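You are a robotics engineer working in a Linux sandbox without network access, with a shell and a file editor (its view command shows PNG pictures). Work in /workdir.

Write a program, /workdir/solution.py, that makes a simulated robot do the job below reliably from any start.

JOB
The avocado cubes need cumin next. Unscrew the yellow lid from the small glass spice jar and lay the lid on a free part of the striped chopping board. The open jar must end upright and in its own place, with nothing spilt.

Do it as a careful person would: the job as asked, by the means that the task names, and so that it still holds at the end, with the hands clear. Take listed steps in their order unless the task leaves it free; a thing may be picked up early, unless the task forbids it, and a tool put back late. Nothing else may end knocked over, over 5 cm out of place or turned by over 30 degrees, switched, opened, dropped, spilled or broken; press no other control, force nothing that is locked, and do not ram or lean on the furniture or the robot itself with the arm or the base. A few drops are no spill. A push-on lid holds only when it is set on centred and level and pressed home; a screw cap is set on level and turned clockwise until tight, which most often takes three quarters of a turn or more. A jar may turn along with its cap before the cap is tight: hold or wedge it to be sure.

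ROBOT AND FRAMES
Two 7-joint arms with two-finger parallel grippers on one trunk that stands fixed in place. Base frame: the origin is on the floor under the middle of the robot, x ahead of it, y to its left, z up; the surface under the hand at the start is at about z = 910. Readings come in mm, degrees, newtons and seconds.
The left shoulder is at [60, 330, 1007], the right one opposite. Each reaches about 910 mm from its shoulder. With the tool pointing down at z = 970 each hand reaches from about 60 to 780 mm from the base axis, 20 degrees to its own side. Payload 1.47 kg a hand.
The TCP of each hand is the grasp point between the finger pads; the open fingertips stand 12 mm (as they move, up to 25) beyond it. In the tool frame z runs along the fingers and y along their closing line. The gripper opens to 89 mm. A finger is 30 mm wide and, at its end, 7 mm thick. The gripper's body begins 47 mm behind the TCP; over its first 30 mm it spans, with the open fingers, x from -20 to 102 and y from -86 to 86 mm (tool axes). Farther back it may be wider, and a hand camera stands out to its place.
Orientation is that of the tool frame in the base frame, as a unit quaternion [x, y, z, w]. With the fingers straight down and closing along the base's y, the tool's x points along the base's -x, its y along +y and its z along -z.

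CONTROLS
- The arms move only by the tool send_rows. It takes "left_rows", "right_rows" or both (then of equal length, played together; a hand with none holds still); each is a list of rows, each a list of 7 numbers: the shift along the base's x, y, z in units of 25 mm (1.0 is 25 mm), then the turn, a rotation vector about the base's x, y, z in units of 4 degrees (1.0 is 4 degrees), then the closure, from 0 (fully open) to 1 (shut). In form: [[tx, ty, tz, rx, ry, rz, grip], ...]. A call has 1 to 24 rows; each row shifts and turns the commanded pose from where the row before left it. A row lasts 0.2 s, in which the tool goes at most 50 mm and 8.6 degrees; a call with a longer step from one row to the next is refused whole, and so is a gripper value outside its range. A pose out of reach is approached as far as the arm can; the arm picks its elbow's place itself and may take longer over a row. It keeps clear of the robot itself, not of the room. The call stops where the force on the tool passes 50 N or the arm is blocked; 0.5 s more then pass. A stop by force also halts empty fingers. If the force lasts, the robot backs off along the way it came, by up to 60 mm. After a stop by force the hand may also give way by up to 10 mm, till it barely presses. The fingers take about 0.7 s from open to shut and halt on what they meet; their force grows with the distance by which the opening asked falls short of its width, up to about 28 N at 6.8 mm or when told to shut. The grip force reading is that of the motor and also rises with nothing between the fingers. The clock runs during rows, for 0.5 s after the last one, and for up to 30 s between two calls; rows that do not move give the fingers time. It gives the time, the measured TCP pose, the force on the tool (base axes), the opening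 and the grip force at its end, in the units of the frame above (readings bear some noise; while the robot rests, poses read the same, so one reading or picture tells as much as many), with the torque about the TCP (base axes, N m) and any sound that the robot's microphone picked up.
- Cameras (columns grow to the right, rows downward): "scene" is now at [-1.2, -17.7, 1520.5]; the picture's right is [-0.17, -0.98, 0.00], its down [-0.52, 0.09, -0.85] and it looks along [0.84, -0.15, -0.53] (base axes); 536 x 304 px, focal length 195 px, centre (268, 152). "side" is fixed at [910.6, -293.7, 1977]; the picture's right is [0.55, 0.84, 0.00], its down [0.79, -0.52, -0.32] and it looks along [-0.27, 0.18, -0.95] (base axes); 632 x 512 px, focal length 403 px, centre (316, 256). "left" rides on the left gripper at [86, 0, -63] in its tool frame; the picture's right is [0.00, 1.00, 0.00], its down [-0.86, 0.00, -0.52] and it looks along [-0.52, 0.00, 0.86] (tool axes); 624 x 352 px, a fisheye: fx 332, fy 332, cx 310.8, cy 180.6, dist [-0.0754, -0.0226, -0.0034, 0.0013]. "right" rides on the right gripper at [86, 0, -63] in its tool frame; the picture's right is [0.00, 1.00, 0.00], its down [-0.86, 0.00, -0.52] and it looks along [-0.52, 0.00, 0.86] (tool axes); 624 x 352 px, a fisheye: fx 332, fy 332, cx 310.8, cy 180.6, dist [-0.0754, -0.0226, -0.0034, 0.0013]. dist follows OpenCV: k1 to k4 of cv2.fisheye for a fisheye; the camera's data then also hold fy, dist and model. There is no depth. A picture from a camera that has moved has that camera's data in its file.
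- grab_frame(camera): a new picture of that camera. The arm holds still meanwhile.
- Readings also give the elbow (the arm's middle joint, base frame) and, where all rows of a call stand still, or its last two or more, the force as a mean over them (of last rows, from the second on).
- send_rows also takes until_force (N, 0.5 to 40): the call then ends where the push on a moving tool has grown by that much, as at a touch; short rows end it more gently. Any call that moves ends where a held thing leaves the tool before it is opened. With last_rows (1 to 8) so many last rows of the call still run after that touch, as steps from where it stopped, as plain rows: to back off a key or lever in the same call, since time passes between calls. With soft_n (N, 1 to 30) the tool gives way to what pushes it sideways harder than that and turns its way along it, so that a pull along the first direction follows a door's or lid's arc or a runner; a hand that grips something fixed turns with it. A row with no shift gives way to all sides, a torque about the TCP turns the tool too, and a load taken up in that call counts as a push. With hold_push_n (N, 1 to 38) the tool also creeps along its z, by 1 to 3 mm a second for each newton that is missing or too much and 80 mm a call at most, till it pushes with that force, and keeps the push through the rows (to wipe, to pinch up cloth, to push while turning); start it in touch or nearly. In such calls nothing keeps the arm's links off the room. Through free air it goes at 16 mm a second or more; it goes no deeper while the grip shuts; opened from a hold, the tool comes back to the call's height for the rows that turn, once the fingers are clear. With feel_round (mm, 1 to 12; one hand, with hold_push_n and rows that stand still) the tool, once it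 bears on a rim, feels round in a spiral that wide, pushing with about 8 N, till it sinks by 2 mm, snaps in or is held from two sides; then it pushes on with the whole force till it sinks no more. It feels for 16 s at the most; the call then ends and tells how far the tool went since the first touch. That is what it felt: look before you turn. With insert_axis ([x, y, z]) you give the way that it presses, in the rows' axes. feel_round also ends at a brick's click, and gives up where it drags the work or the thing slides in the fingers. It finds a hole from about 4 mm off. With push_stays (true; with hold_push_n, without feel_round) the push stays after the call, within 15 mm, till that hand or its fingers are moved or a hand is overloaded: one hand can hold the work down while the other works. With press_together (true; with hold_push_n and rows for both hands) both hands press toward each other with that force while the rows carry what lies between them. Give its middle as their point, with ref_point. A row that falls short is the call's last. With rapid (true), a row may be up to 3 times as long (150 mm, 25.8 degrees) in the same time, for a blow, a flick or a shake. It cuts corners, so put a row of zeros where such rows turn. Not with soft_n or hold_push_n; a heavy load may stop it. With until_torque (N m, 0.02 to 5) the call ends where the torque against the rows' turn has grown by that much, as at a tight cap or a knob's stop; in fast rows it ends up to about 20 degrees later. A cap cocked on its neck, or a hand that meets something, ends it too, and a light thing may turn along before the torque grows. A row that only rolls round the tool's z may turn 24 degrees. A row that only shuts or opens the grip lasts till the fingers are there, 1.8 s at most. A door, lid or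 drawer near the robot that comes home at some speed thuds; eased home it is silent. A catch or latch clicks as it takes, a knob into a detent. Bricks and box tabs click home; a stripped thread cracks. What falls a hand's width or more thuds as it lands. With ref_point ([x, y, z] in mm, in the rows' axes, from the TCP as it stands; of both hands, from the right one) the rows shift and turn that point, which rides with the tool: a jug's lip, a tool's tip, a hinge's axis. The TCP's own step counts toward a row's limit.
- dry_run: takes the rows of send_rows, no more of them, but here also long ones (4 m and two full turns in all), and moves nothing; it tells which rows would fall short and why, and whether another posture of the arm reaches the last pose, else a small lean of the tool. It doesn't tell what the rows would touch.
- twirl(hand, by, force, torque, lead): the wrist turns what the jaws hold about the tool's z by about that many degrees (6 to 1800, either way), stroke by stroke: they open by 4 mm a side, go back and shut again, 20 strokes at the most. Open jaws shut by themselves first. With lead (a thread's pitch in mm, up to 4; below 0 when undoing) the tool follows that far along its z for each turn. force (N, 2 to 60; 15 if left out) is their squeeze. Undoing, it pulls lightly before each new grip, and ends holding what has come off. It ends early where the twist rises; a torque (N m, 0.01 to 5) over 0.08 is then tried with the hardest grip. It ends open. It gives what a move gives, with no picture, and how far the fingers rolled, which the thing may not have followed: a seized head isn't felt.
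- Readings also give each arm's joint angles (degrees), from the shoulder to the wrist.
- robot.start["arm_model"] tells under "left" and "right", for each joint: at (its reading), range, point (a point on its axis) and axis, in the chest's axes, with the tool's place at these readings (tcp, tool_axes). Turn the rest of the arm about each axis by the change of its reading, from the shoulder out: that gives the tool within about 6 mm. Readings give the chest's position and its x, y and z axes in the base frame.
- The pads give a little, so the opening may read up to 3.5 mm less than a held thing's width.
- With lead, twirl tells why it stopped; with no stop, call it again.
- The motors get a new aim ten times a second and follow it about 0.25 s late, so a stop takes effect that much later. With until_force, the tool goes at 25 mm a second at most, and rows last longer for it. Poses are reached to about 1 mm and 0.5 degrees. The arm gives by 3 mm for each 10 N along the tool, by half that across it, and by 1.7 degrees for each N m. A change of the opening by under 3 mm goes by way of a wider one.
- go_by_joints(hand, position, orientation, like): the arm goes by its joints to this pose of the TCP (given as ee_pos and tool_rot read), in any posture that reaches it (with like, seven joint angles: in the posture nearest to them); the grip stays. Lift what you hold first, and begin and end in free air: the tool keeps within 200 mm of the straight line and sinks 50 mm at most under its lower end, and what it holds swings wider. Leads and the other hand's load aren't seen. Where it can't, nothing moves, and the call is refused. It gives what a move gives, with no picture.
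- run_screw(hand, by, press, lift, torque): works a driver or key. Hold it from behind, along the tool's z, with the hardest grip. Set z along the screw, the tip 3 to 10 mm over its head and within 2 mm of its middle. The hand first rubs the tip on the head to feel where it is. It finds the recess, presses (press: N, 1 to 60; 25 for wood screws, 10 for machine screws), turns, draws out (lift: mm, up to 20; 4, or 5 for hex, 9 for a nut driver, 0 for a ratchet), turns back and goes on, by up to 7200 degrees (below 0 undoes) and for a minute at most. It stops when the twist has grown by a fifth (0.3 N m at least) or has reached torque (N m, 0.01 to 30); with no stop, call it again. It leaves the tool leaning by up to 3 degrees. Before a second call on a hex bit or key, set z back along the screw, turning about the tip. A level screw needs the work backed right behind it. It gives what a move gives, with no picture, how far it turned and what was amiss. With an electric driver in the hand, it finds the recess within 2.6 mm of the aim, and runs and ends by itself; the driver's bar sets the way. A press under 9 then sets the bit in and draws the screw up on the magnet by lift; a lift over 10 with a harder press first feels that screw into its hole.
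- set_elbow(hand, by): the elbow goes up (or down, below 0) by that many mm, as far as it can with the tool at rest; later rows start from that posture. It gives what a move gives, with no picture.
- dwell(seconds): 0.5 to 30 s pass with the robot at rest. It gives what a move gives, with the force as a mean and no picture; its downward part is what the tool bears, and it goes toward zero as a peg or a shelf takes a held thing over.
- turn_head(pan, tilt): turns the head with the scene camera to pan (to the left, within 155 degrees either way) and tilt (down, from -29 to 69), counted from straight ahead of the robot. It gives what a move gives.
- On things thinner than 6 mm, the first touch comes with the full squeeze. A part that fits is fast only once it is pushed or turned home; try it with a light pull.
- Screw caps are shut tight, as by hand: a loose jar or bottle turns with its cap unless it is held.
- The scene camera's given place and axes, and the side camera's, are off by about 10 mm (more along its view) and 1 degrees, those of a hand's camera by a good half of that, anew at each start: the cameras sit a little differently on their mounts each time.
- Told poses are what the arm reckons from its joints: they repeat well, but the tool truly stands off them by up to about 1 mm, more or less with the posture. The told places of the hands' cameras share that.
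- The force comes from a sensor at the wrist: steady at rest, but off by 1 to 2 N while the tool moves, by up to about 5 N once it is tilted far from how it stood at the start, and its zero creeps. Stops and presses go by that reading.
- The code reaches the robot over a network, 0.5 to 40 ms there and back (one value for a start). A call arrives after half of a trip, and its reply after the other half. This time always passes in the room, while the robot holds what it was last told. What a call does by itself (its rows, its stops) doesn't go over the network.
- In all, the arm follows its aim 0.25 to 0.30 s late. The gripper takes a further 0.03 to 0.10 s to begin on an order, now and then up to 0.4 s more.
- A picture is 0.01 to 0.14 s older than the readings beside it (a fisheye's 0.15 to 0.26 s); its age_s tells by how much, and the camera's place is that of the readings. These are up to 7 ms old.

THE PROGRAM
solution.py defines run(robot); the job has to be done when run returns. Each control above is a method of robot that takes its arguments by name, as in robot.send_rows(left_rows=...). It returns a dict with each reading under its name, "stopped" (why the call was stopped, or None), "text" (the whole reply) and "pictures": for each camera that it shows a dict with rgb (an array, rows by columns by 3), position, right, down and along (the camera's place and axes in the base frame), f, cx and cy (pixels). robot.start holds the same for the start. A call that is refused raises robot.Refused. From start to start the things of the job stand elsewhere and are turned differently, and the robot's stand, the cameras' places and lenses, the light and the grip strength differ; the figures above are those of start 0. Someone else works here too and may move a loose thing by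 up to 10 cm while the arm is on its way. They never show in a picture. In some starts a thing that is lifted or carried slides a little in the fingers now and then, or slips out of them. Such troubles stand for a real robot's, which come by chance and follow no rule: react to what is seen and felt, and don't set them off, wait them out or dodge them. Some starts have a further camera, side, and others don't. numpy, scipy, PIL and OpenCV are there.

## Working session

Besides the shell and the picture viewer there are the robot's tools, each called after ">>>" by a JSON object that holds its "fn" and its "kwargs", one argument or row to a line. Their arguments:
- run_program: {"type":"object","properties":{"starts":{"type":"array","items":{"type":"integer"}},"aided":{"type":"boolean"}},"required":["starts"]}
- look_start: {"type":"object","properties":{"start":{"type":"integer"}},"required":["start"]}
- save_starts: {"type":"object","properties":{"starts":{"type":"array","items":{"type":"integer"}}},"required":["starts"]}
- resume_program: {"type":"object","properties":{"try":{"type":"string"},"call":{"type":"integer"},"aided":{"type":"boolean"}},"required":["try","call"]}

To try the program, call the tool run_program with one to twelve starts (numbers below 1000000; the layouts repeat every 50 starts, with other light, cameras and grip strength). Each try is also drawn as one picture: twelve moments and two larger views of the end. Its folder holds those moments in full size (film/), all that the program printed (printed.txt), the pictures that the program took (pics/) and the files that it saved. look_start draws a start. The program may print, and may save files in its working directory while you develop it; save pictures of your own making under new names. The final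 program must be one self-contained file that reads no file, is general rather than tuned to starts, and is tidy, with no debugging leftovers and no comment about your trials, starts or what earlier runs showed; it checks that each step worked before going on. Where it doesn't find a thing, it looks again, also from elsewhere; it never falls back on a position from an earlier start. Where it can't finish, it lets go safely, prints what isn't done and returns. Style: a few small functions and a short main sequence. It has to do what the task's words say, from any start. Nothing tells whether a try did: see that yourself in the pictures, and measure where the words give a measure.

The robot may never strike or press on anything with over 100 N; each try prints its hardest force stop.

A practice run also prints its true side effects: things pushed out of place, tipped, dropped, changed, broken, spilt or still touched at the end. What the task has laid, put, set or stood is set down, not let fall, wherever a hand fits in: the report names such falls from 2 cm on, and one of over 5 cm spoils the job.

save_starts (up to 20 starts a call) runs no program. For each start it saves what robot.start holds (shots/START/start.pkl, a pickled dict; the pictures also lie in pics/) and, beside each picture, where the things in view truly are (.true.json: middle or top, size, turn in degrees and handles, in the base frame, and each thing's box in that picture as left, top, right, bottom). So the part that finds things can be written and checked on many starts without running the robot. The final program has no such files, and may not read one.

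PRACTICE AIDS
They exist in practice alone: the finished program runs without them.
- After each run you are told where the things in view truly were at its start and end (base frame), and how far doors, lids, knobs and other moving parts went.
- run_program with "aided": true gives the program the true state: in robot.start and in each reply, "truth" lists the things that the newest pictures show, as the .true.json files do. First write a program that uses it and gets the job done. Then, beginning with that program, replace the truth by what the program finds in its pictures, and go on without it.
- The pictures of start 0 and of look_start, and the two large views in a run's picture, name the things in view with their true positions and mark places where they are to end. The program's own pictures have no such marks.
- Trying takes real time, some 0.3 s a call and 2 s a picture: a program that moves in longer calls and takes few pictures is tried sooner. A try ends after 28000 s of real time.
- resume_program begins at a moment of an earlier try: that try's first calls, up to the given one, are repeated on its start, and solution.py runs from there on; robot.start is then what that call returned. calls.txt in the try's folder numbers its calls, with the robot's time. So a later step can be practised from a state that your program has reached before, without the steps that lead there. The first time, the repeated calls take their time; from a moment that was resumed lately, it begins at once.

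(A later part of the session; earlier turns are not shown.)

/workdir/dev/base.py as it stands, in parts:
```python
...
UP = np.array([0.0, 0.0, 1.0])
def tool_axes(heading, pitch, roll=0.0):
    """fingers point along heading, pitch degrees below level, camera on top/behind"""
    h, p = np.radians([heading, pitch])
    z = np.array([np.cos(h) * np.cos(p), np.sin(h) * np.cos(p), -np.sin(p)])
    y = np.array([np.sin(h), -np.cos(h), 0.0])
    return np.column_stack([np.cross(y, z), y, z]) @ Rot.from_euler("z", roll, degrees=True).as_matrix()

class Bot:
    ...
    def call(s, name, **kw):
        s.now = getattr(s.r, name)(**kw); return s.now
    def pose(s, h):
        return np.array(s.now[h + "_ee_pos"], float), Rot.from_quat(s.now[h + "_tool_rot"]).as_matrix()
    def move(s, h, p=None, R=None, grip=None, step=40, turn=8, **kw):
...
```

```bash
cd /workdir; cat > dev/kin.py <<'EOF'
import numpy as np, pickle
from scipy.spatial.transform import Rotation as Rot
from base import tool_axes
def rodr(a,t):
    K=np.array([[0,-a[2],a[1]],[a[2],0,-a[0]],[-a[1],a[0],0]])
    return np.eye(3)+np.sin(t)*K+(1-np.cos(t))*K@K
class Kin:
    def __init__(s,start,h):
        m=start['arm_model'][h]; o=np.array(start['chest position'])
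        s.at=np.array(m['at']); s.rng=np.array(m['range']); s.pt=np.array(m['point'])+o
        s.ax=np.array(m['axis']); s.ax/=np.linalg.norm(s.ax,axis=1)[:,None]
        s.tcp=np.array(m['tcp'])+o; s.R=np.array(m['tool_axes']).T
    def fk(s,q):
        R=np.eye(3); t=np.zeros(3); P=[];A=[]
        for p,a,d in zip(s.pt,s.ax,np.radians(q-s.at)):
            P.append(R@p+t);A.append(R@a)
            r=rodr(a,d); t=t+R@(p-r@p); R=R@r
        return R@s.tcp+t,R@s.R,np.array(P),np.array(A)
    def ik(s,p,R,q,it=80):
        q=np.array(q,float)
        for _ in range(it):
            pp,RR,P,A=s.fk(q)
            e=np.r_[(p-pp)/300,Rot.from_matrix(R@RR.T).as_rotvec()]
            if np.linalg.norm(e)<1e-3: return q
            J=np.vstack([np.cross(A,pp-P).T/300,A.T])
            d=J.T@np.linalg.solve(J@J.T+0.002*np.eye(6),e)
            d*=min(1,0.4/np.abs(d).max())
            q=np.clip(q+np.degrees(d),s.rng[:,0]+3,s.rng[:,1]-3)
        return None
    def path(s,q,p1,R1,n=12):
        p0,R0,_,_=s.fk(q); rv=Rot.from_matrix(R1@R0.T).as_rotvec(); out=[]
        for f in np.linspace(0,1,n+1)[1:]:
            q=s.ik(p0+f*(p1-p0),Rot.from_rotvec(rv*f).as_matrix()@R0,q)
            if q is None: return None
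            out.append(q)
        return out
EOF
cat > dev/t1.py <<'EOF'
from kin import *
np.set_printoptions(precision=0,suppress=True,linewidth=200)
s=pickle.load(open('../shots/0/start.pkl','rb'))
K=Kin(s,'left')
print(K.fk(np.zeros(7)))
print(tool_axes(0,90)); print(tool_axes(180,90))
rng=np.random.default_rng(0)
for jar in ([600,90],[400,150],[430,-220],[660,180],[500,-50]):
  for head in (-90,-60,-30):
    for roll in (0,180):
      R=tool_axes(head,12,roll); p=np.array([*jar,950.])
      if R[2,0]<0: continue
      sols=[]
      for i in range(30):
        q=K.ik(p,R,rng.uniform(K.rng[:,0],K.rng[:,1]) if i else K.at)
        if q is not None:
            _,_,P,A=K.fk(q); sols.append((np.abs(q-K.at).sum(),q,P[3],P[4]))
      sols.sort(key=lambda a:a[0])
      good=[a for a in sols if a[3][2]>985]
      print(jar,head,roll,len(sols),len(good))
      for a in good[:2]: print('     ',a[1],a[2],a[3])
EOF
cd dev; python3 t1.py
```

```text
(array([ -41.,  330., 1889.]), array([[-1., -0.,  0.],
       [ 0., -1.,  0.],
       [ 0.,  0.,  1.]]), array([[  60.,  330., 1007.],
       [  60.,  330., 1007.],
       [  60.,  330., 1300.],
       [ 113.,  330., 1300.],
       [  35.,  330., 1642.],
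       [  35.,  330., 1642.],
       [ -41.,  330., 1739.]]), array([[ 0.,  0., -1.],
       [ 0.,  1.,  0.],
       [-0., -0., -1.],
       [ 0.,  1.,  0.],
       [-0., -0., -1.],
       [ 0.,  1., -0.],
       [-0., -0., -1.]]))
[[ 1.  0.  0.]
 [ 0. -1.  0.]
 [ 0.  0. -1.]]
[[-1.  0. -0.]
 [ 0.  1.  0.]
 [ 0.  0. -1.]]
[600, 90] -90 0 15 7
      [  26.   32.  -31.  106.   93.   93. -134.] [ 247.  268. 1230.] [ 546.  320. 1053.]
      [  40.   39.  -49.  106.  101.  102. -134.] [ 247.  226. 1213.] [ 545.  320. 1053.]
[600, 90] -60 0 17 9
      [ 133.  -26. -118.  126.  108.   38. -152.] [ 197.  410. 1259.] [ 456.  269. 1067.]
      [ 118.  -80.  -89.  134.   34.  -13. -114.] [ 243.  559. 1060.] [ 422.  259. 1031.]
[600, 90] -30 0 18 7
      [  69.   10.  -48.  134.  166.   41. -163.] [ 127.  261. 1289.] [ 393.  184. 1073.]
      [ 106.   57.  -85.  137.  164.   54. -114.] [  44.   77. 1162.] [ 362.  147. 1032.]
[400, 150] -90 0 15 7
      [  80.  -41.  -85.  151.   51.   51. -131.] [  78.  525. 1231.] [ 342.  381. 1050.]
      [  80.  -44.  -85.  151.   48.   49. -129.] [  77.  537. 1221.] [ 341.  382. 1048.]
[400, 150] -60 0 21 13
      [ 76. -78. -89. 177.   2. -13. -88.] [  44.  621. 1069.] [213. 321. 999.]
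      [ 76. -79. -87. 177.   8. -13. -92.] [  44.  621. 1066.] [ 214.  320. 1005.]
[400, 150] -30 0 6 1
      [   6.  -39.   28.  174.  172.   37. -157.] [ -92.  323. 1263.] [ 189.  238. 1070.]
[430, -220] -90 0 15 9
      [  81.   29.  -42.  115.  125.   65. -134.] [ 122.  160. 1244.] [ 375.   10. 1053.]
      [  91.   34.  -53.  116.  129.   70. -130.] [ 100.  139. 1231.] [ 372.   11. 1049.]
[430, -220] -60 0 8 2
      [ 104.   28.  -51.  119.  167.   38. -149.] [  60.  157. 1250.] [ 282.  -42. 1065.]
      [ -77. -113.   72.  117.   -7.  -75.  121.] [ 46.  50. 908.] [ 370.   15. 1039.]
[430, -220] -30 0 13 9
      [ 123.   53.  -74.  107. -132.   11. -172.] [ -32.   98. 1170.] [ 229. -116. 1075.]
      [ 123.   53.  -74.  107. -132.   11. -172.] [ -32.   98. 1170.] [ 229. -116. 1075.]
[660, 180] -90 0 13 8
      [ 123.  -77. -102.   93.    7.   55.  -96.] [ 260.  543. 1064.] [ 584.  420. 1010.]
      [ 124.  -73. -104.   93.   12.   56.  -99.] [ 261.  538. 1078.] [ 585.  419. 1014.]
[660, 180] -60 0 13 5
      [ 118.  -51. -105.  117.   71.   23. -136.] [ 215.  517. 1179.] [ 499.  353. 1054.]
      [  -5.   21.    3.  117.  102.   62. -138.] [ 216.  342. 1261.] [ 501.  354. 1057.]
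[660, 180] -30 0 19 12
      [ 123.  -94.  -86.  134.   21.  -49. -109.] [262. 548. 990.] [ 419.  236. 1025.]
      [  87.   69.  -85.  134.  160.   72. -105.] [ 127.   58. 1108.] [ 418.  235. 1020.]
[500, -50] -90 0 17 7
      [  73.   30.  -59.  124.  112.   88. -135.] [ 152.  179. 1246.] [ 446.  180. 1054.]
      [  81.   39.  -70.  124.  118.   97. -131.] [ 139.  141. 1222.] [ 443.  181. 1051.]
[500, -50] -60 0 16 10
      [ 148.  -18. -113.  133.  143.   36. -172.] [ 181.  348. 1278.] [ 378.  140. 1075.]
      [ -23.   14.   58.  133.  142.   39. -167.] [ 166.  327. 1285.] [ 372.  137. 1074.]
[500, -50] -30 0 13 5
      [ 116.   21.  -72.  134. -162.   35. -172.] [  52.  202. 1276.] [ 299.   54. 1075.]
      [ 138.  -99.  -92.  143. -172.   72.   79.] [309. 486. 958.] [326. 137. 987.]
```

```bash
cd /workdir; cat dev/base.py > solution.py; cat >> solution.py <<'EOF'
import pickle
def run(robot):
    b = Bot(robot); P = {}
    def shot(n, c="left"):
        P[n] = (robot.grab_frame(camera=c)["pictures"][c], b.pose("right"), b.now["right_gripper_width"])
    def say(n):
        r = b.now; print(n, r["stopped"], [(k, r[k]) for k in r if k.endswith(("pos", "angles", "width"))]); print("   ", [l for l in r["text"].split("\n") if not l.startswith(("left_", "right_", "chest", "head"))])
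    b.move("right", [480, -150, 1130]); say("r")
    b.move("left", [480, 150, 1180], tool_axes(-90, 90)); say("l1")
    b.move("left", [480, 30, 1130], tool_axes(-90, 0)); say("l2")
    shot("side_open")
    b.move("right", grip=0.56); shot("side_39")
    R0 = b.pose("right")[1]
    b.move("right", R=Rot.from_euler("z", -90, degrees=True).as_matrix() @ R0); say("turn")
    shot("front_39")
    b.move("right", grip=0.0); shot("front_open")
    b.move("right", [480, -150, 1030], R0); shot("side_low")
    robot.grab_frame(camera="scene"); robot.grab_frame(camera="side")
    pickle.dump(P, open("geo.pkl", "wb"))
EOF
```

```text
(no output)
```

>>> {"fn": "run_program", "kwargs": {
  "starts": [0],
  "aided": true
}}

```text
start 0: the program ran to its end; ended at 16 s after 14 calls; force stops 0; side effects: none; picture: runs/003_start0/film.png
truly, at the start (base frame, mm): jar of cumin middle [600.0, 90.0, 960.0], turned 116.0 degrees; chopping board top [847.0, -235.0, 935.0], turned -90.0 degrees; lid middle [600.0, 90.0, 1004.0], turned 116.0 degrees; black phone middle [628.0, -254.0, 914.0], turned -85.0 degrees; scored avocado cube middle [742.0, -59.0, 953.0], turned 103.0 degrees; scored avocado cube middle [747.0, -80.0, 956.0], turned 103.0 degrees
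truly, at the end (base frame, mm): jar of cumin middle [600.0, 90.0, 960.0], turned 116.0 degrees; chopping board top [847.0, -235.0, 935.0], turned -90.0 degrees; lid middle [600.0, 90.0, 1004.0], turned 116.0 degrees; black phone middle [628.0, -254.0, 914.0], turned -85.0 degrees; scored avocado cube middle [747.0, -80.0, 956.0], turned 103.0 degrees; scored avocado cube middle [742.0, -59.0, 953.0], turned 103.0 degrees; scored avocado cube middle [761.0, -98.0, 960.0], turned 103.0 degrees; scored avocado cube middle [744.0, -36.0, 951.0], turned 103.0 degrees; scored avocado cube middle [770.0, -79.0, 952.0], turned 103.0 degrees; big avocado half middle [764.0, -53.0, 955.0], turned 103.0 degrees; scored avocado cube middle [765.0, -56.0, 950.0], turned 103.0 degrees; scored avocado cube middle [789.0, -94.0, 960.0], turned 103.0 degrees; scored avocado cube middle [755.0, -10.0, 950.0], turned 103.0 degrees; scored avocado cube middle [788.0, -174.0, 956.0], turned 97.0 degrees; scored avocado cube middle [791.0, -148.0, 953.0], turned 97.0 degrees; scored avocado cube middle [775.0, -30.0, 950.0], turned 103.0 degrees
r None [('left_ee_pos', [339.2, 196.1, 1259.3]), ('left_gripper_width', 88.8), ('left_joint angles', [76.6, -25.6, -30.6, 86.2, -14.1, 115.6, -137.7]), ('right_ee_pos', [480.3, -150.4, 1129.5]), ('right_gripper_width', 88.8), ('right_joint angles', [56.0, -3.3, -31.6, 93.3, -1.7, 89.6, -155.5])]
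    ['t: 1.6', "right joints allow a turn about the tool's z of: [330.0, -20.0]"]
l1 None [('left_ee_pos', [479.7, 150.2, 1180.4]), ('left_gripper_width', 88.8), ('left_joint angles', [59.0, 0.5, -35.9, 80.9, 0.1, 98.9, -66.9]), ('right_ee_pos', [479.8, -150.3, 1129.8]), ('right_gripper_width', 88.8), ('right_joint angles', [56.1, -3.5, -31.5, 93.5, -1.8, 89.5, -155.4])]
    ['t: 4.6', "left joints allow a turn about the tool's z of: [100.0, -240.0]"]
l2 None [('left_ee_pos', [480.1, 31.3, 1129.6]), ('left_gripper_width', 88.8), ('left_joint angles', [83.9, -12.2, -70.5, 128.1, 88.7, 72.1, -125.2]), ('right_ee_pos', [479.6, -150.2, 1130.0]), ('right_gripper_width', 88.8), ('right_joint angles', [56.1, -3.5, -31.5, 93.5, -1.8, 89.5, -155.4])]
    ['t: 7.5', "left joints allow a turn about the tool's z of: [50.0, -300.0]"]
turn None [('left_ee_pos', [479.7, 30.8, 1129.8]), ('left_gripper_width', 88.8), ('left_joint angles', [83.7, -12.3, -70.3, 128.1, 88.6, 71.9, -125.1]), ('right_ee_pos', [479.7, -149.6, 1129.9]), ('right_gripper_width', 39.2), ('right_joint angles', [50.8, -3.1, -26.5, 93.2, -1.4, 89.6, -65.4])]
    ['t: 11.8', "right joints allow a turn about the tool's z of: [240.0, -110.0]"]
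```

```bash
cd /workdir; ls runs/003_start0; cat > dev/cam.py <<'EOF'
import numpy as np, cv2
def project(c,P):
    d=np.asarray(P,float)-c['position']
    x,y,z=d@c['right'],d@c['down'],d@c['along']
    if 'dist' in c:
        r=np.hypot(x,y)+1e-9; t=np.arctan2(r,z); k=c['dist']
        s=t*(1+k[0]*t**2+k[1]*t**4+k[2]*t**6+k[3]*t**8)/r
    else: s=1/z
    return np.stack([c['cx']+c['f']*x*s,c['cy']+c.get('fy',c['f'])*y*s],-1)
EOF
cat > dev/t2.py <<'EOF'
import pickle,numpy as np,cv2
from cam import *
P=pickle.load(open('../runs/003_start0/geo.pkl','rb'))
ims=[]
for n,(c,(p,R),w) in P.items():
    a,b=np.meshgrid(np.arange(-130,130,.5),np.arange(-200,50,.5))
    ax=R[:,0] if 'side' in n else R[:,1]
    uv=project(c,p+a[...,None]*ax+b[...,None]*R[:,2]).astype(np.float32)
    im=cv2.remap(c['rgb'],uv[...,0],uv[...,1],cv2.INTER_CUBIC)
    im=(255*(im/255.)**.6).astype(np.uint8)
    for g in range(-120,121,20):
        cv2.line(im,(260+2*g,0),(260+2*g,500),(0,120,255) if g else (255,0,0),1); cv2.putText(im,str(g),(260+2*g,495),0,.35,(255,0,0))
    for g in range(-200,50,20):
        cv2.line(im,(0,400+2*g),(520,400+2*g),(0,120,255) if g else (255,0,0),1); cv2.putText(im,str(g),(0,400+2*g),0,.35,(255,0,0))
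    cv2.putText(im,n,(200,20),0,.6,(255,0,0)); ims.append(im)
ims.append(ims[0]*0)
cv2.imwrite('../v/geo.png',np.vstack([np.hstack(ims[:3]),np.hstack(ims[3:])])[...,::-1])
EOF
cd dev; python3 t2.py
```

```text
calls.txt
film
film.png
geo.pkl
pics
printed.txt
solution.py
```

View /workdir/v/geo.png

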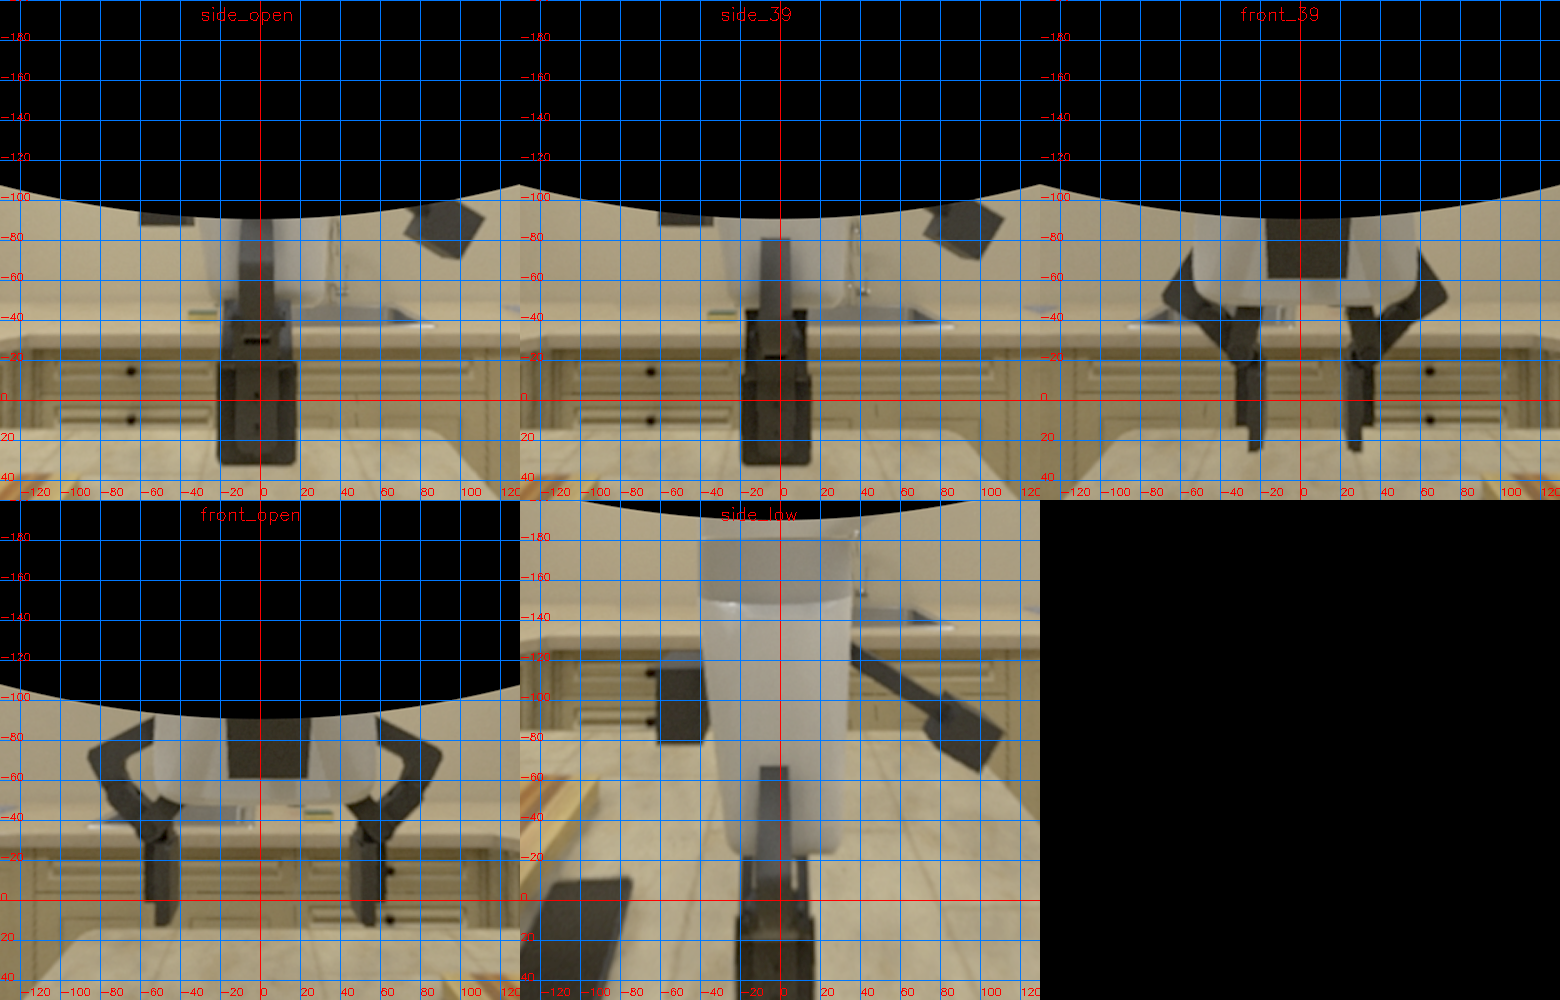

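```bash
cd /workdir; cat dev/base.py > solution.py; cat >> solution.py <<'EOF'
np.set_printoptions(precision=1, suppress=True, linewidth=200)
def yaw(a): return Rot.from_euler("z", a, degrees=True).as_matrix()
def run(robot):
    b = Bot(robot)
    def thing(t, n):
        t = t["things"] if isinstance(t, dict) else t
        return next((a for a in t if a["name"] == n), None)
    def say(n, *hs):
        r = b.now; print(n, r["stopped"], [l for l in r["text"].split("\n") if not l.startswith(("left", "right", "chest", "head"))])
        for h in hs: print("    ", h, r[h+"_ee_pos"], "F", r[h+"_contact_force"], "T", r[h+"_torque"], "w", r[h+"_gripper_width"], r[h+"_finger_force"], "q", r[h+"_joint angles"])
    def truth(c):
        t = robot.grab_frame(camera=c)["truth"]
        for n in ("jar of cumin", "lid"):
            a = thing(t, n)
            if a: print("      ", n, a["centre"], a["yaw"], a["tilt"], {k: v for k, v in a.items() if k not in ("name", "centre", "yaw", "tilt", "size", "box", "foot_top_z")})
    jar = np.array(thing(robot.start["truth"], "lid")["centre"][:2])
    T = "right" if np.hypot(*(jar - [60, -330])) < 640 or jar[1] < 0 else "left"
    H = "left" if T == "right" else "right"; s = 1 if H == "left" else -1
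    head = np.degrees(np.arctan2(jar[1] - s * 330, jar[0] - 60)) - s * 35
    d = np.array([np.cos(np.radians(head)), np.sin(np.radians(head)), 0]); J = np.array([*jar, 0])
    print(jar, T, H, head)
    b.move(T, [450, -s * 330, 1180], tool_axes(s * 90, 90)); say("t0", T)
    b.move(T, [450, -s * 330, 1180], tool_axes(0, 90)); say("t1", T)
    b.move(H, J - 110 * d + 1130 * UP, tool_axes(head, 60)); say("h0", H)
    b.move(H, J - 110 * d + 1010 * UP, tool_axes(head, 15)); say("h1", H); truth(H)
    b.move(H, J - 60 * d + 962 * UP, tool_axes(head, 15)); say("h2", H); truth(H)
    b.move(H, J - 10 * d + 953 * UP, tool_axes(head, 15), step=15); say("h3", H); truth(H)
    b.move(H, grip=1.0); say("hold", H); truth(H)
    b.move(T, J + 1110 * UP, tool_axes(head, 90)); say("t2", T); truth(T)
    b.move(T, J + 1060 * UP, tool_axes(head - 40, 90), grip=0.35); say("t3", T); truth(T)
    z = 1021
    b.move(T, J + z * UP, tool_axes(head - 40, 90), step=10); say("t4", T, H); truth(T)
    robot.grab_frame(camera="scene"); robot.grab_frame(camera="side")
    for i in range(10):
        b.move(T, grip=1.0); say("grip", T, H)
        b.move(T, J + z * UP, tool_axes(head + 40, 90), turn=10 if i else 4); say("turned %d" % i, T, H); truth(H)
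        b.move(T, J + (z + 5) * UP, tool_axes(head + 40, 90), step=2, until_force=6); say("pull", T, H); truth(H)
        if not b.now["stopped"] and abs(b.now[T + "_contact_force"][2]) < 3: break
        b.move(T, grip=0.42)
        b.move(T, J + z * UP, tool_axes(head - 40, 90), turn=8)
    b.move(T, J + (z + 30) * UP, step=5); say("lift", T, H); truth(H); truth(T)
    robot.grab_frame(camera="scene")
EOF
```

```text
(no output)
```

>>> {"fn": "run_program", "kwargs": {
  "starts": [5],
  "aided": true
}}

```text
start 5: the program ran to its end; ended at 40 s after 35 calls; force stops 0; side effects: cumin is still touched; picture: runs/004_start5/film.png
truly, at the start (base frame, mm): jar of cumin middle [569.0, -69.0, 960.0], turned 119.0 degrees; chopping board top [847.0, -285.0, 935.0], turned -90.0 degrees; lid middle [569.0, -69.0, 1004.0], turned 119.0 degrees; third worktop cupboard drawer middle [435.0, 60.0, 761.0], slid to 0.0 (shut 0.0, open 340.0); black phone middle [628.0, -304.0, 914.0], turned -85.0 degrees
truly, at the end (base frame, mm): jar of cumin middle [568.0, -70.0, 960.0], turned 120.0 degrees; chopping board top [847.0, -285.0, 935.0], turned -90.0 degrees; lid middle [568.0, -70.0, 1006.0], turned -79.0 degrees; scored avocado cube middle [744.0, -86.0, 951.0], turned 103.0 degrees; scored avocado cube middle [742.0, -109.0, 953.0], turned 103.0 degrees; scored avocado cube middle [755.0, -60.0, 950.0], turned 103.0 degrees; scored avocado cube middle [747.0, -130.0, 956.0], turned 103.0 degrees; scored avocado cube middle [765.0, -106.0, 950.0], turned 103.0 degrees; big avocado half middle [764.0, -103.0, 955.0], turned 103.0 degrees; scored avocado cube middle [775.0, -80.0, 950.0], turned 103.0 degrees; scored avocado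 cube middle [770.0, -128.0, 952.0], turned 103.0 degrees; scored avocado cube middle [761.0, -148.0, 960.0], turned 103.0 degrees; scored avocado cube middle [788.0, -103.0, 953.0], turned 103.0 degrees; scored avocado cube middle [789.0, -144.0, 960.0], turned 103.0 degrees; scored avocado cube middle [793.0, -124.0, 955.0], turned 103.0 degrees; dab of avocado pulp middle [772.0, 74.0, 938.0], turned -90.0 degrees
truly, parts that move: third worktop cupboard drawer slides from 0 (shut) to 340 (open) mm: 0 at the start, 0 to 0 on the way, 0 at the end; fourth worktop cupboard drawer slides from 0 (shut) to 340 (open) mm: 0 at the start, 0 to 0 on the way, 0 at the end
ht [567.8, -69.2, 1021.9] F [-0.8, 0.4, 2.7] T [0.03, 0.24, -0.05] w 38.7 28.2 q [35.7, 19.0, -10.7, 83.7, 3.7, 77.6, 57.5]
     left [565.7, -59.2, 952.5] F [1.1, 0.1, 0.4] T [0.07, -0.16, 0.03] w 41.6 27.9 q [42.2, 19.7, -18.2, 118.2, 115.4, 55.2, -137.3]
       jar of cumin [568.0, -70.0, 960.0] 119.0 0 {}
       lid [568.0, -70.0, 1005.0] -160.0 0 {}
pull None ['t: 28.9']
     right [568.3, -69.0, 1023.3] F [-1.9, 0.1, -3.6] T [0.04, 0.08, 0.0] w 38.7 27.8 q [35.8, 19.2, -10.7, 83.3, 3.7, 77.9, 57.9]
     left [566.1, -59.4, 953.8] F [1.4, -0.1, 2.4] T [0.03, -0.03, 0.02] w 41.6 28.6 q [42.1, 19.7, -18.2, 118.1, 115.2, 55.3, -137.1]
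       jar of cumin [569.0, -70.0, 961.0] 119.0 0 {}
       lid [569.0, -70.0, 1007.0] -161.0 0 {}
grip None ['t: 34.2']
     right [568.4, -69.9, 1021.7] F [-0.7, 1.7, 0.0] T [0.04, 0.0, -0.01] w 38.7 27.9 q [42.5, 19.9, -19.4, 83.3, 7.0, 78.2, 135.7]
     left [565.7, -59.8, 952.7] F [1.1, -1.1, 0.1] T [0.1, 0.02, -0.04] w 41.6 27.6 q [42.2, 19.7, -18.2, 118.1, 115.0, 55.0, -136.8]
turned 1 None ['t: 36.4']
     right [569.1, -69.2, 1022.8] F [-3.5, -0.9, 4.5] T [-0.21, 0.14, -0.05] w 38.7 27.5 q [34.2, 19.6, -8.9, 82.7, 3.1, 78.4, 58.3]
     left [566.2, -59.4, 952.6] F [2.1, -0.8, 0.5] T [0.11, 0.1, 0.06] w 41.6 28.0 q [42.2, 19.8, -18.2, 118.1, 115.1, 55.0, -136.7]
       jar of cumin [569.0, -70.0, 960.0] 119.0 0 {}
       lid [569.0, -70.0, 1006.0] -81.0 0 {}
pull None ['t: 37.3']
     right [568.8, -69.1, 1022.8] F [-2.2, -0.6, -0.7] T [-0.21, 0.17, 0.01] w 38.7 28.0 q [34.2, 19.3, -8.9, 83.1, 3.0, 78.1, 58.2]
     left [565.9, -58.8, 952.6] F [2.1, 0.1, 0.2] T [0.12, -0.01, -0.03] w 41.6 27.1 q [42.2, 19.7, -18.2, 118.1, 115.0, 55.0, -136.8]
       jar of cumin [569.0, -69.0, 960.0] 119.0 0 {}
       lid [569.0, -70.0, 1006.0] -80.0 0 {}
lift stopped in row 6 (right hand): the held thing left the tool; the commanded pose is now the measured one ['t: 40.4', 'stopped in row 6 (right hand): the held thing left the tool; the commanded pose is now the measured one']
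     right [569.5, -68.5, 1052.4] F [0.0, 0.0, 0.1] T [-0.01, -0.02, -0.01] w 0.0 22.2 q [34.0, 19.1, -8.8, 78.6, 3.1, 81.9, 58.3]
     left [565.7, -59.2, 951.9] F [0.2, 0.2, -0.6] T [0.09, 0.04, -0.05] w 41.6 28.3 q [42.1, 19.8, -18.1, 118.1, 115.2, 55.2, -136.9]
       jar of cumin [568.0, -70.0, 960.0] 120.0 0 {}
       lid [568.0, -70.0, 1006.0] -79.0 0 {}
       jar of cumin [568.0, -70.0, 960.0] 120.0 0 {}
       lid [568.0, -70.0, 1006.0] -79.0 0 {}
```

```bash
cd /workdir; cat runs/*4_start5/printed.txt | cut -c1-260
```

```text
[569. -69.] right left -73.09254184423216
t0 None ['t: 3.0']
     right [450.7, -330.3, 1179.9] F [-0.1, -0.1, 0.1] T [0.01, -0.02, 0.0] w 88.8 0.1 q [43.3, -16.4, -34.3, 95.0, -9.1, 98.7, -81.0]
t1 None ['t: 6.0']
     right [449.3, -330.0, 1180.1] F [0.0, -0.1, -0.1] T [0.03, 0.01, 0.0] w 88.8 0.1 q [30.9, -14.9, -24.7, 95.5, -6.4, 98.0, 5.8]
h0 None ['t: 9.3']
     left [536.8, 36.9, 1130.1] F [-0.3, 0.4, 0.4] T [-0.02, -0.03, 0.01] w 88.8 0.0 q [37.5, -0.2, -14.1, 99.1, 25.4, 62.8, -57.8]
h1 None ['t: 11.3']
     left [537.6, 36.8, 1009.8] F [-0.2, -0.1, 0.2] T [0.04, 0.0, 0.02] w 88.8 0.0 q [35.3, 2.5, -20.7, 130.2, 100.9, 57.1, -131.2]
       jar of cumin [569.0, -69.0, 960.0] 119.0 0 {}
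       lid [569.0, -69.0, 1004.0] 119.0 0 {}
h2 None ['t: 12.2']
     left [551.8, -12.3, 962.8] F [-0.1, -0.2, 0.3] T [0.07, 0.01, 0.02] w 88.8 0.1 q [37.0, 13.3, -17.5, 125.0, 110.3, 57.4, -137.3]
       jar of cumin [569.0, -69.0, 960.0] 119.0 0 {}
       lid [569.0, -69.0, 1004.0] 119.0 0 {}
h3 None ['t: 13.6']
     left [565.2, -59.2, 952.1] F [-0.2, 0.0, 0.3] T [0.05, 0.01, 0.02] w 88.8 0.0 q [42.2, 19.7, -18.2, 118.2, 115.1, 55.2, -136.8]
       jar of cumin [569.0, -69.0, 960.0] 119.0 0 {}
       lid [569.0, -69.0, 1004.0] 119.0 0 {}
hold None ['t: 15.4']
     left [565.2, -59.1, 952.5] F [0.2, 0.0, 0.4] T [0.05, 0.01, -0.02] w 41.6 28.5 q [42.2, 19.7, -18.2, 118.3, 115.1, 55.2, -136.9]
       jar of cumin [568.0, -70.0, 960.0] 119.0 0 {}
       lid [568.0, -70.0, 1004.0] 119.0 0 {}
t2 None ['t: 18.0']
     right [569.1, -68.9, 1110.4] F [-0.1, 0.2, 0.5] T [-0.03, -0.03, -0.01] w 88.8 0.0 q [36.6, 22.4, -13.7, 64.6, 5.1, 93.5, 97.8]
       jar of cumin [568.0, -70.0, 960.0] 119.0 0 {}
       lid [568.0, -70.0, 1004.0] 119.0 0 {}
t3 None ['t: 19.6']
     right [569.2, -68.9, 1059.6] F [-0.1, -0.1, 0.0] T [0.02, -0.02, -0.01] w 58.0 0.0 q [43.6, 20.9, -21.8, 76.0, 7.7, 84.7, 135.4]
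       jar of cumin [568.0, -70.0, 960.0] 119.0 0 {}
       lid [568.0, -70.0, 1004.0] 119.0 0 {}
t4 None ['t: 21.1']
     right [568.5, -69.4, 1021.1] F [-0.1, -0.1, 0.1] T [0.0, -0.02, -0.01] w 58.0 0.1 q [44.3, 19.7, -21.4, 84.1, 7.5, 77.3, 135.5]
     left [565.2, -59.1, 952.5] F [0.1, 0.1, 0.6] T [0.07, 0.02, -0.01] w 41.6 27.9 q [42.2, 19.7, -18.2, 118.3, 115.1, 55.2, -136.9]
       jar of cumin [568.0, -70.0, 960.0] 119.0 0 {}
       lid [568.0, -70.0, 1004.0] 119.0 0 {}
grip None ['t: 22.8']
     right [568.0, -68.8, 1021.1] F [-0.7, -0.1, 0.2] T [0.03, -0.04, 0.0] w 38.7 28.0 q [44.3, 19.7, -21.4, 84.2, 7.6, 77.3, 135.6]
     left [565.3, -59.0, 952.5] F [0.7, 0.3, 0.6] T [0.08, 0.02, 0.0] w 41.6 27.8 q [42.2, 19.7, -18.2, 118.2, 115.1, 55.2, -136.9]
turned 0 None ['t: 27.7']
     right [567.8, -69.2, 1021.9] F [-0.8, 0.4, 2.7] T [0.03, 0.24, -0.05] w 38.7 28.2 q [35.7, 19.0, -10.7, 83.7, 3.7, 77.6, 57.5]
     left [565.7, -59.2, 952.5] F [1.1, 0.1, 0.4] T [0.07, -0.16, 0.03] w 41.6 27.9 q [42.2, 19.7, -18.2, 118.2, 115.4, 55.2, -137.3]
       jar of cumin [568.0, -70.0, 960.0] 119.0 0 {}
       lid [568.0, -70.0, 1005.0] -160.0 0 {}
pull None ['t: 28.9']
     right [568.3, -69.0, 1023.3] F [-1.9, 0.1, -3.6] T [0.04, 0.08, 0.0] w 38.7 27.8 q [35.8, 19.2, -10.7, 83.3, 3.7, 77.9, 57.9]
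     left [566.1, -59.4, 953.8] F [1.4, -0.1, 2.4] T [0.03, -0.03, 0.02] w 41.6 28.6 q [42.1, 19.7, -18.2, 118.1, 115.2, 55.3, -137.1]
       jar of cumin [569.0, -70.0, 961.0] 119.0 0 {}
       lid [569.0, -70.0, 1007.0] -161.0 0 {}
grip None ['t: 34.2']
     right [568.4, -69.9, 1021.7] F [-0.7, 1.7, 0.0] T [0.04, 0.0, -0.01] w 38.7 27.9 q [42.5, 19.9, -19.4, 83.3, 7.0, 78.2, 135.7]
     left [565.7, -59.8, 952.7] F [1.1, -1.1, 0.1] T [0.1, 0.02, -0.04] w 41.6 27.6 q [42.2, 19.7, -18.2, 118.1, 115.0, 55.0, -136.8]
turned 1 None ['t: 36.4']
     right [569.1, -69.2, 1022.8] F [-3.5, -0.9, 4.5] T [-0.21, 0.14, -0.05] w 38.7 27.5 q [34.2, 19.6, -8.9, 82.7, 3.1, 78.4, 58.3]
     left [566.2, -59.4, 952.6] F [2.1, -0.8, 0.5] T [0.11, 0.1, 0.06] w 41.6 28.0 q [42.2, 19.8, -18.2, 118.1, 115.1, 55.0, -136.7]
       jar of cumin [569.0, -70.0, 960.0] 119.0 0 {}
       lid [569.0, -70.0, 1006.0] -81.0 0 {}
pull None ['t: 37.3']
     right [568.8, -69.1, 1022.8] F [-2.2, -0.6, -0.7] T [-0.21, 0.17, 0.01] w 38.7 28.0 q [34.2, 19.3, -8.9, 83.1, 3.0, 78.1, 58.2]
     left [565.9, -58.8, 952.6] F [2.1, 0.1, 0.2] T [0.12, -0.01, -0.03] w 41.6 27.1 q [42.2, 19.7, -18.2, 118.1, 115.0, 55.0, -136.8]
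       jar of cumin [569.0, -69.0, 960.0] 119.0 0 {}
       lid [569.0, -70.0, 1006.0] -80.0 0 {}
lift stopped in row 6 (right hand): the held thing left the tool; the commanded pose is now the measured one ['t: 40.4', 'stopped in row 6 (right hand): the held thing left the tool; the commanded pose is now the measured one']
     right [569.5, -68.5, 1052.4] F [0.0, 0.0, 0.1] T [-0.01, -0.02, -0.01] w 0.0 22.2 q [34.0, 19.1, -8.8, 78.6, 3.1, 81.9, 58.3]
     left [565.7, -59.2, 951.9] F [0.2, 0.2, -0.6] T [0.09, 0.04, -0.05] w 41.6 28.3 q [42.1, 19.8, -18.1, 118.1, 115.2, 55.2, -136.9]
       jar of cumin [568.0, -70.0, 960.0] 120.0 0 {}
       lid [568.0, -70.0, 1006.0] -79.0 0 {}
       jar of cumin [568.0, -70.0, 960.0] 120.0 0 {}
       lid [568.0, -70.0, 1006.0] -79.0 0 {}
```

```bash
cd /workdir; ls runs/004_start5/pics/*.png | tr '\n' ' '; cat > dev/sheet.py <<'EOF'
import sys
from PIL import Image,ImageDraw
out,cols,scale=sys.argv[1],int(sys.argv[2]),float(sys.argv[3]); fs=sys.argv[4:]
w,h=int(624*scale),int(352*scale)
W=Image.new('RGB',(cols*w,h*((len(fs)+cols-1)//cols)))
for j,f in enumerate(fs):
    im=Image.open(f).convert('RGB'); k=min(w/im.width,h/im.height); im=im.resize((int(im.width*k),int(im.height*k)),Image.LANCZOS)
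    ImageDraw.Draw(im).text((5,5),f[-34:],fill='cyan'); W.paste(im,((j%cols)*w,(j//cols)*h))
W.save(out)
EOF
python3 dev/sheet.py v/a.png 3 1 $(ls runs/004_start5/pics/*.png | tail -n +5 | head -12)
```

```text
runs/004_start5/pics/000_left.png runs/004_start5/pics/000_right.png runs/004_start5/pics/000_scene.png runs/004_start5/pics/000_side.png runs/004_start5/pics/007_left.png runs/004_start5/pics/009_left.png runs/004_start5/pics/011_left.png runs/004_start5/pics/013_left.png runs/004_start5/pics/016_right.png runs/004_start5/pics/018_right.png runs/004_start5/pics/020_right.png runs/004_start5/pics/021_scene.png runs/004_start5/pics/022_side.png runs/004_start5/pics/026_left.png runs/004_start5/pics/028_left.png runs/004_start5/pics/034_left.png runs/004_start5/pics/036_left.png runs/004_start5/pics/039_left.png runs/004_start5/pics/040_right.png runs/004_start5/pics/041_scene.png 
```

View /workdir/v/a.png

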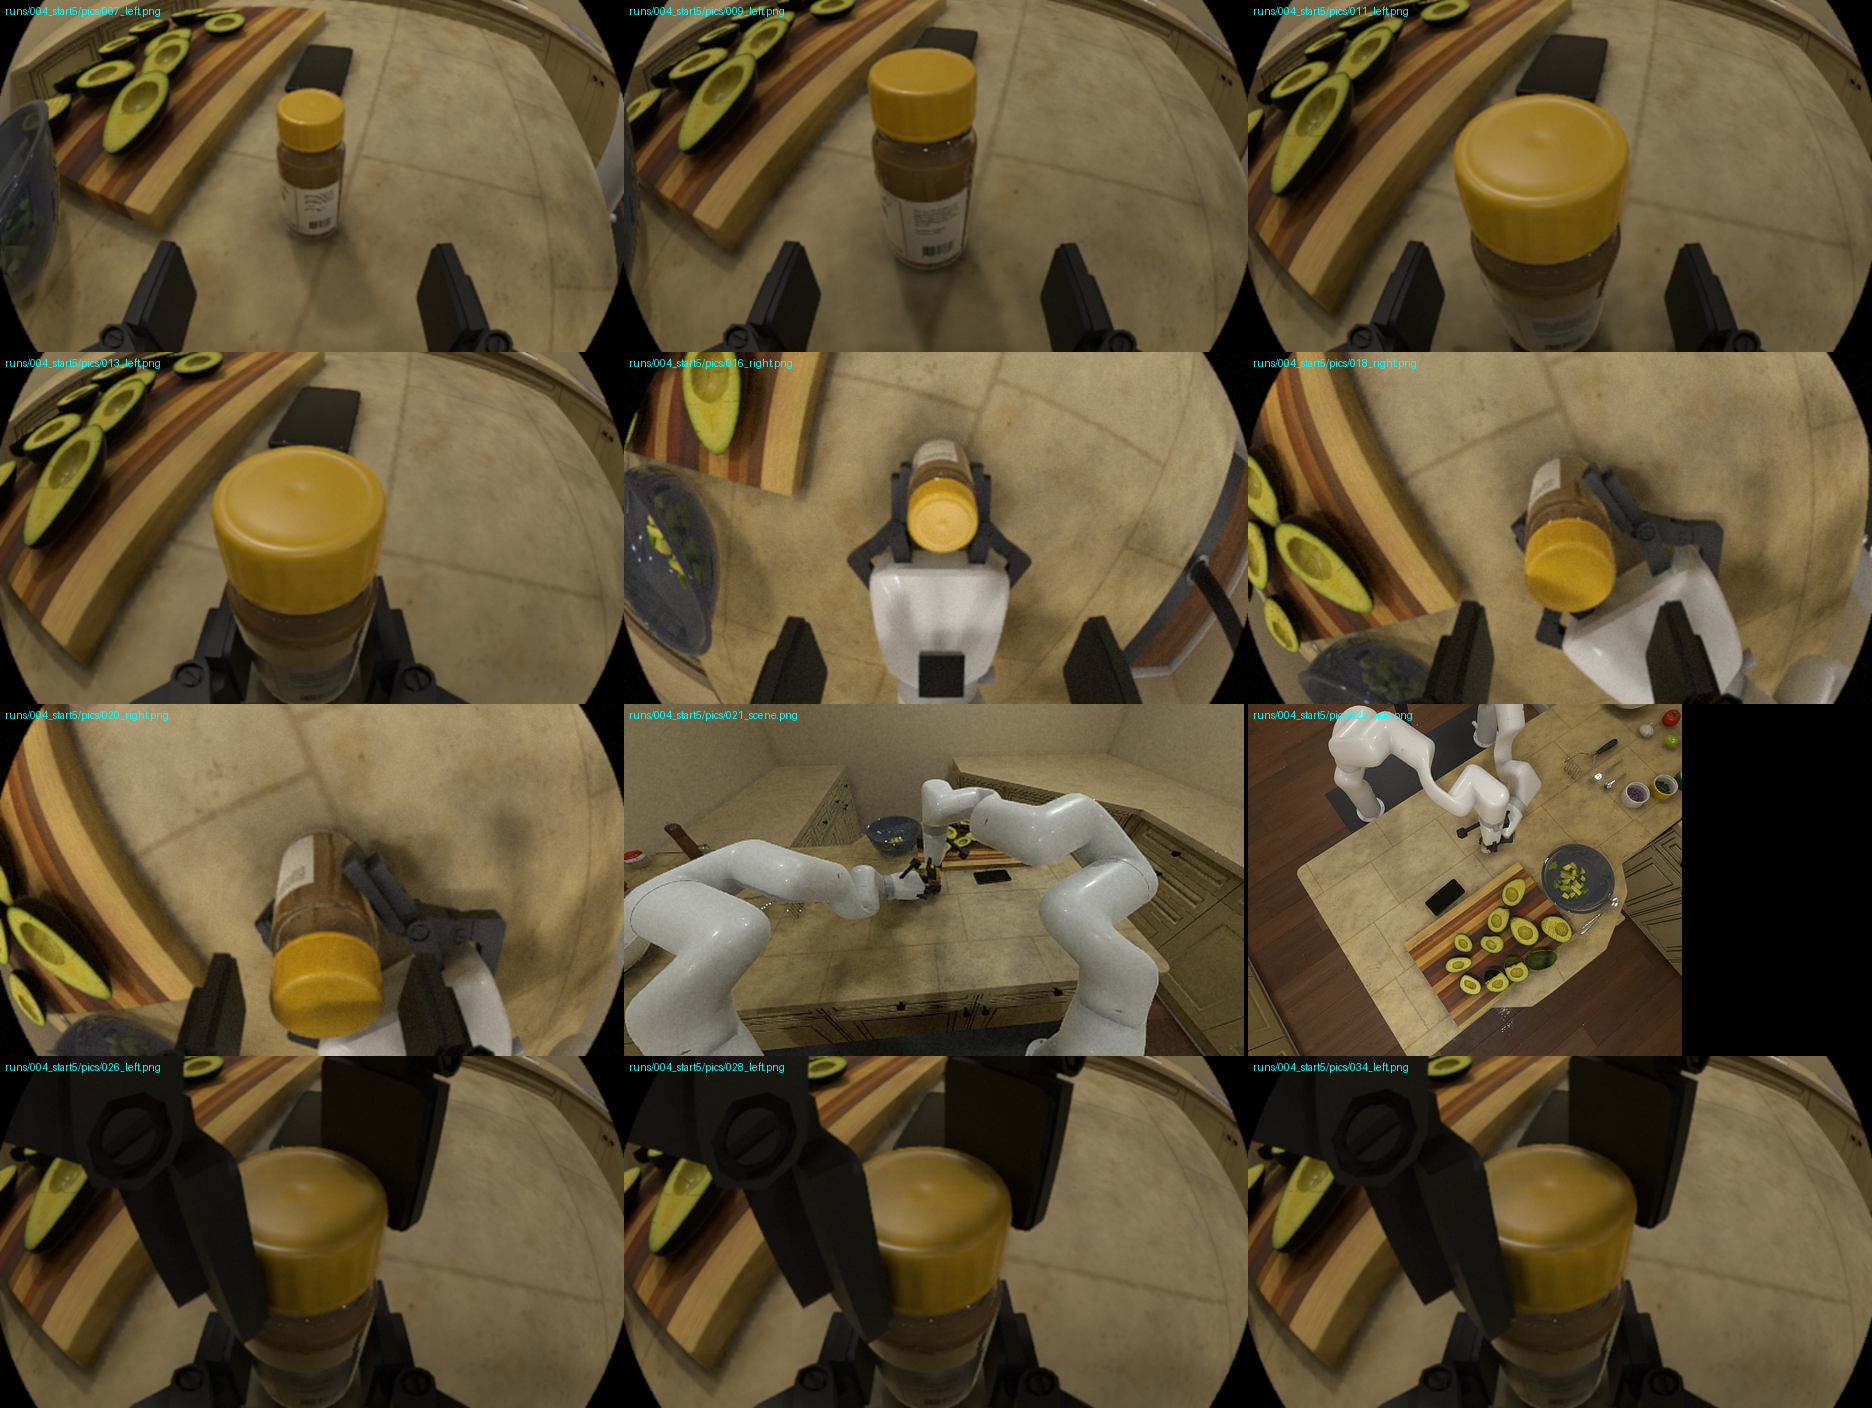

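```bash
cd /workdir; sed -n 14,24p runs/004_start5/calls.txt; cat dev/base.py > solution.py; cat >> solution.py <<'EOF'
np.set_printoptions(precision=1, suppress=True, linewidth=200)
def run(robot):
    b = Bot(robot); b.grip = {"left": 1.0, "right": 0.35}
    def thing(t, n):
        t = t["things"] if isinstance(t, dict) else t
        return next((a for a in t if a["name"] == n), None)
    def say(n, *hs):
        r = b.now; print(n, r["stopped"], [l for l in r["text"].split("\n") if not l.startswith(("left", "right", "chest", "head"))])
        for h in hs: print("    ", h, r[h+"_ee_pos"], "F", r[h+"_contact_force"], "T", r[h+"_torque"], "w", r[h+"_gripper_width"], r[h+"_finger_force"], "q7", r[h+"_joint angles"][6])
    def truth(c):
        t = robot.grab_frame(camera=c)["truth"]
        print("      ", [(n, a["centre"], a["yaw"], a["tilt"]) for n in ("jar of cumin", "lid") for a in [thing(t, n)] if a])
    T, H, head = "right", "left", -73.1
    J = np.array([568, -70, 0.])
    say("begin", T)
    z = 1021
    for i in range(12):
        b.call("twirl", hand=T, by=-80, force=28, lead=-4); say("twirl %d" % i, T); truth(H)
        if i == 0: print(b.now.keys())
        if b.now[T + "_finger_force"] > 10: break
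        b.grip[T] = 0.42
        z = b.pose(T)[0][2]
        b.move(T, J + z * UP, tool_axes(head - 40, 90), turn=8)
EOF
```

```text
14 19.6 s send_rows
15 19.6 s grab_frame
16 21.1 s send_rows
17 21.1 s grab_frame
18 21.1 s grab_frame
19 21.1 s grab_frame
20 22.8 s send_rows
21 27.7 s send_rows
22 27.7 s grab_frame
23 28.9 s send_rows
24 28.9 s grab_frame
```

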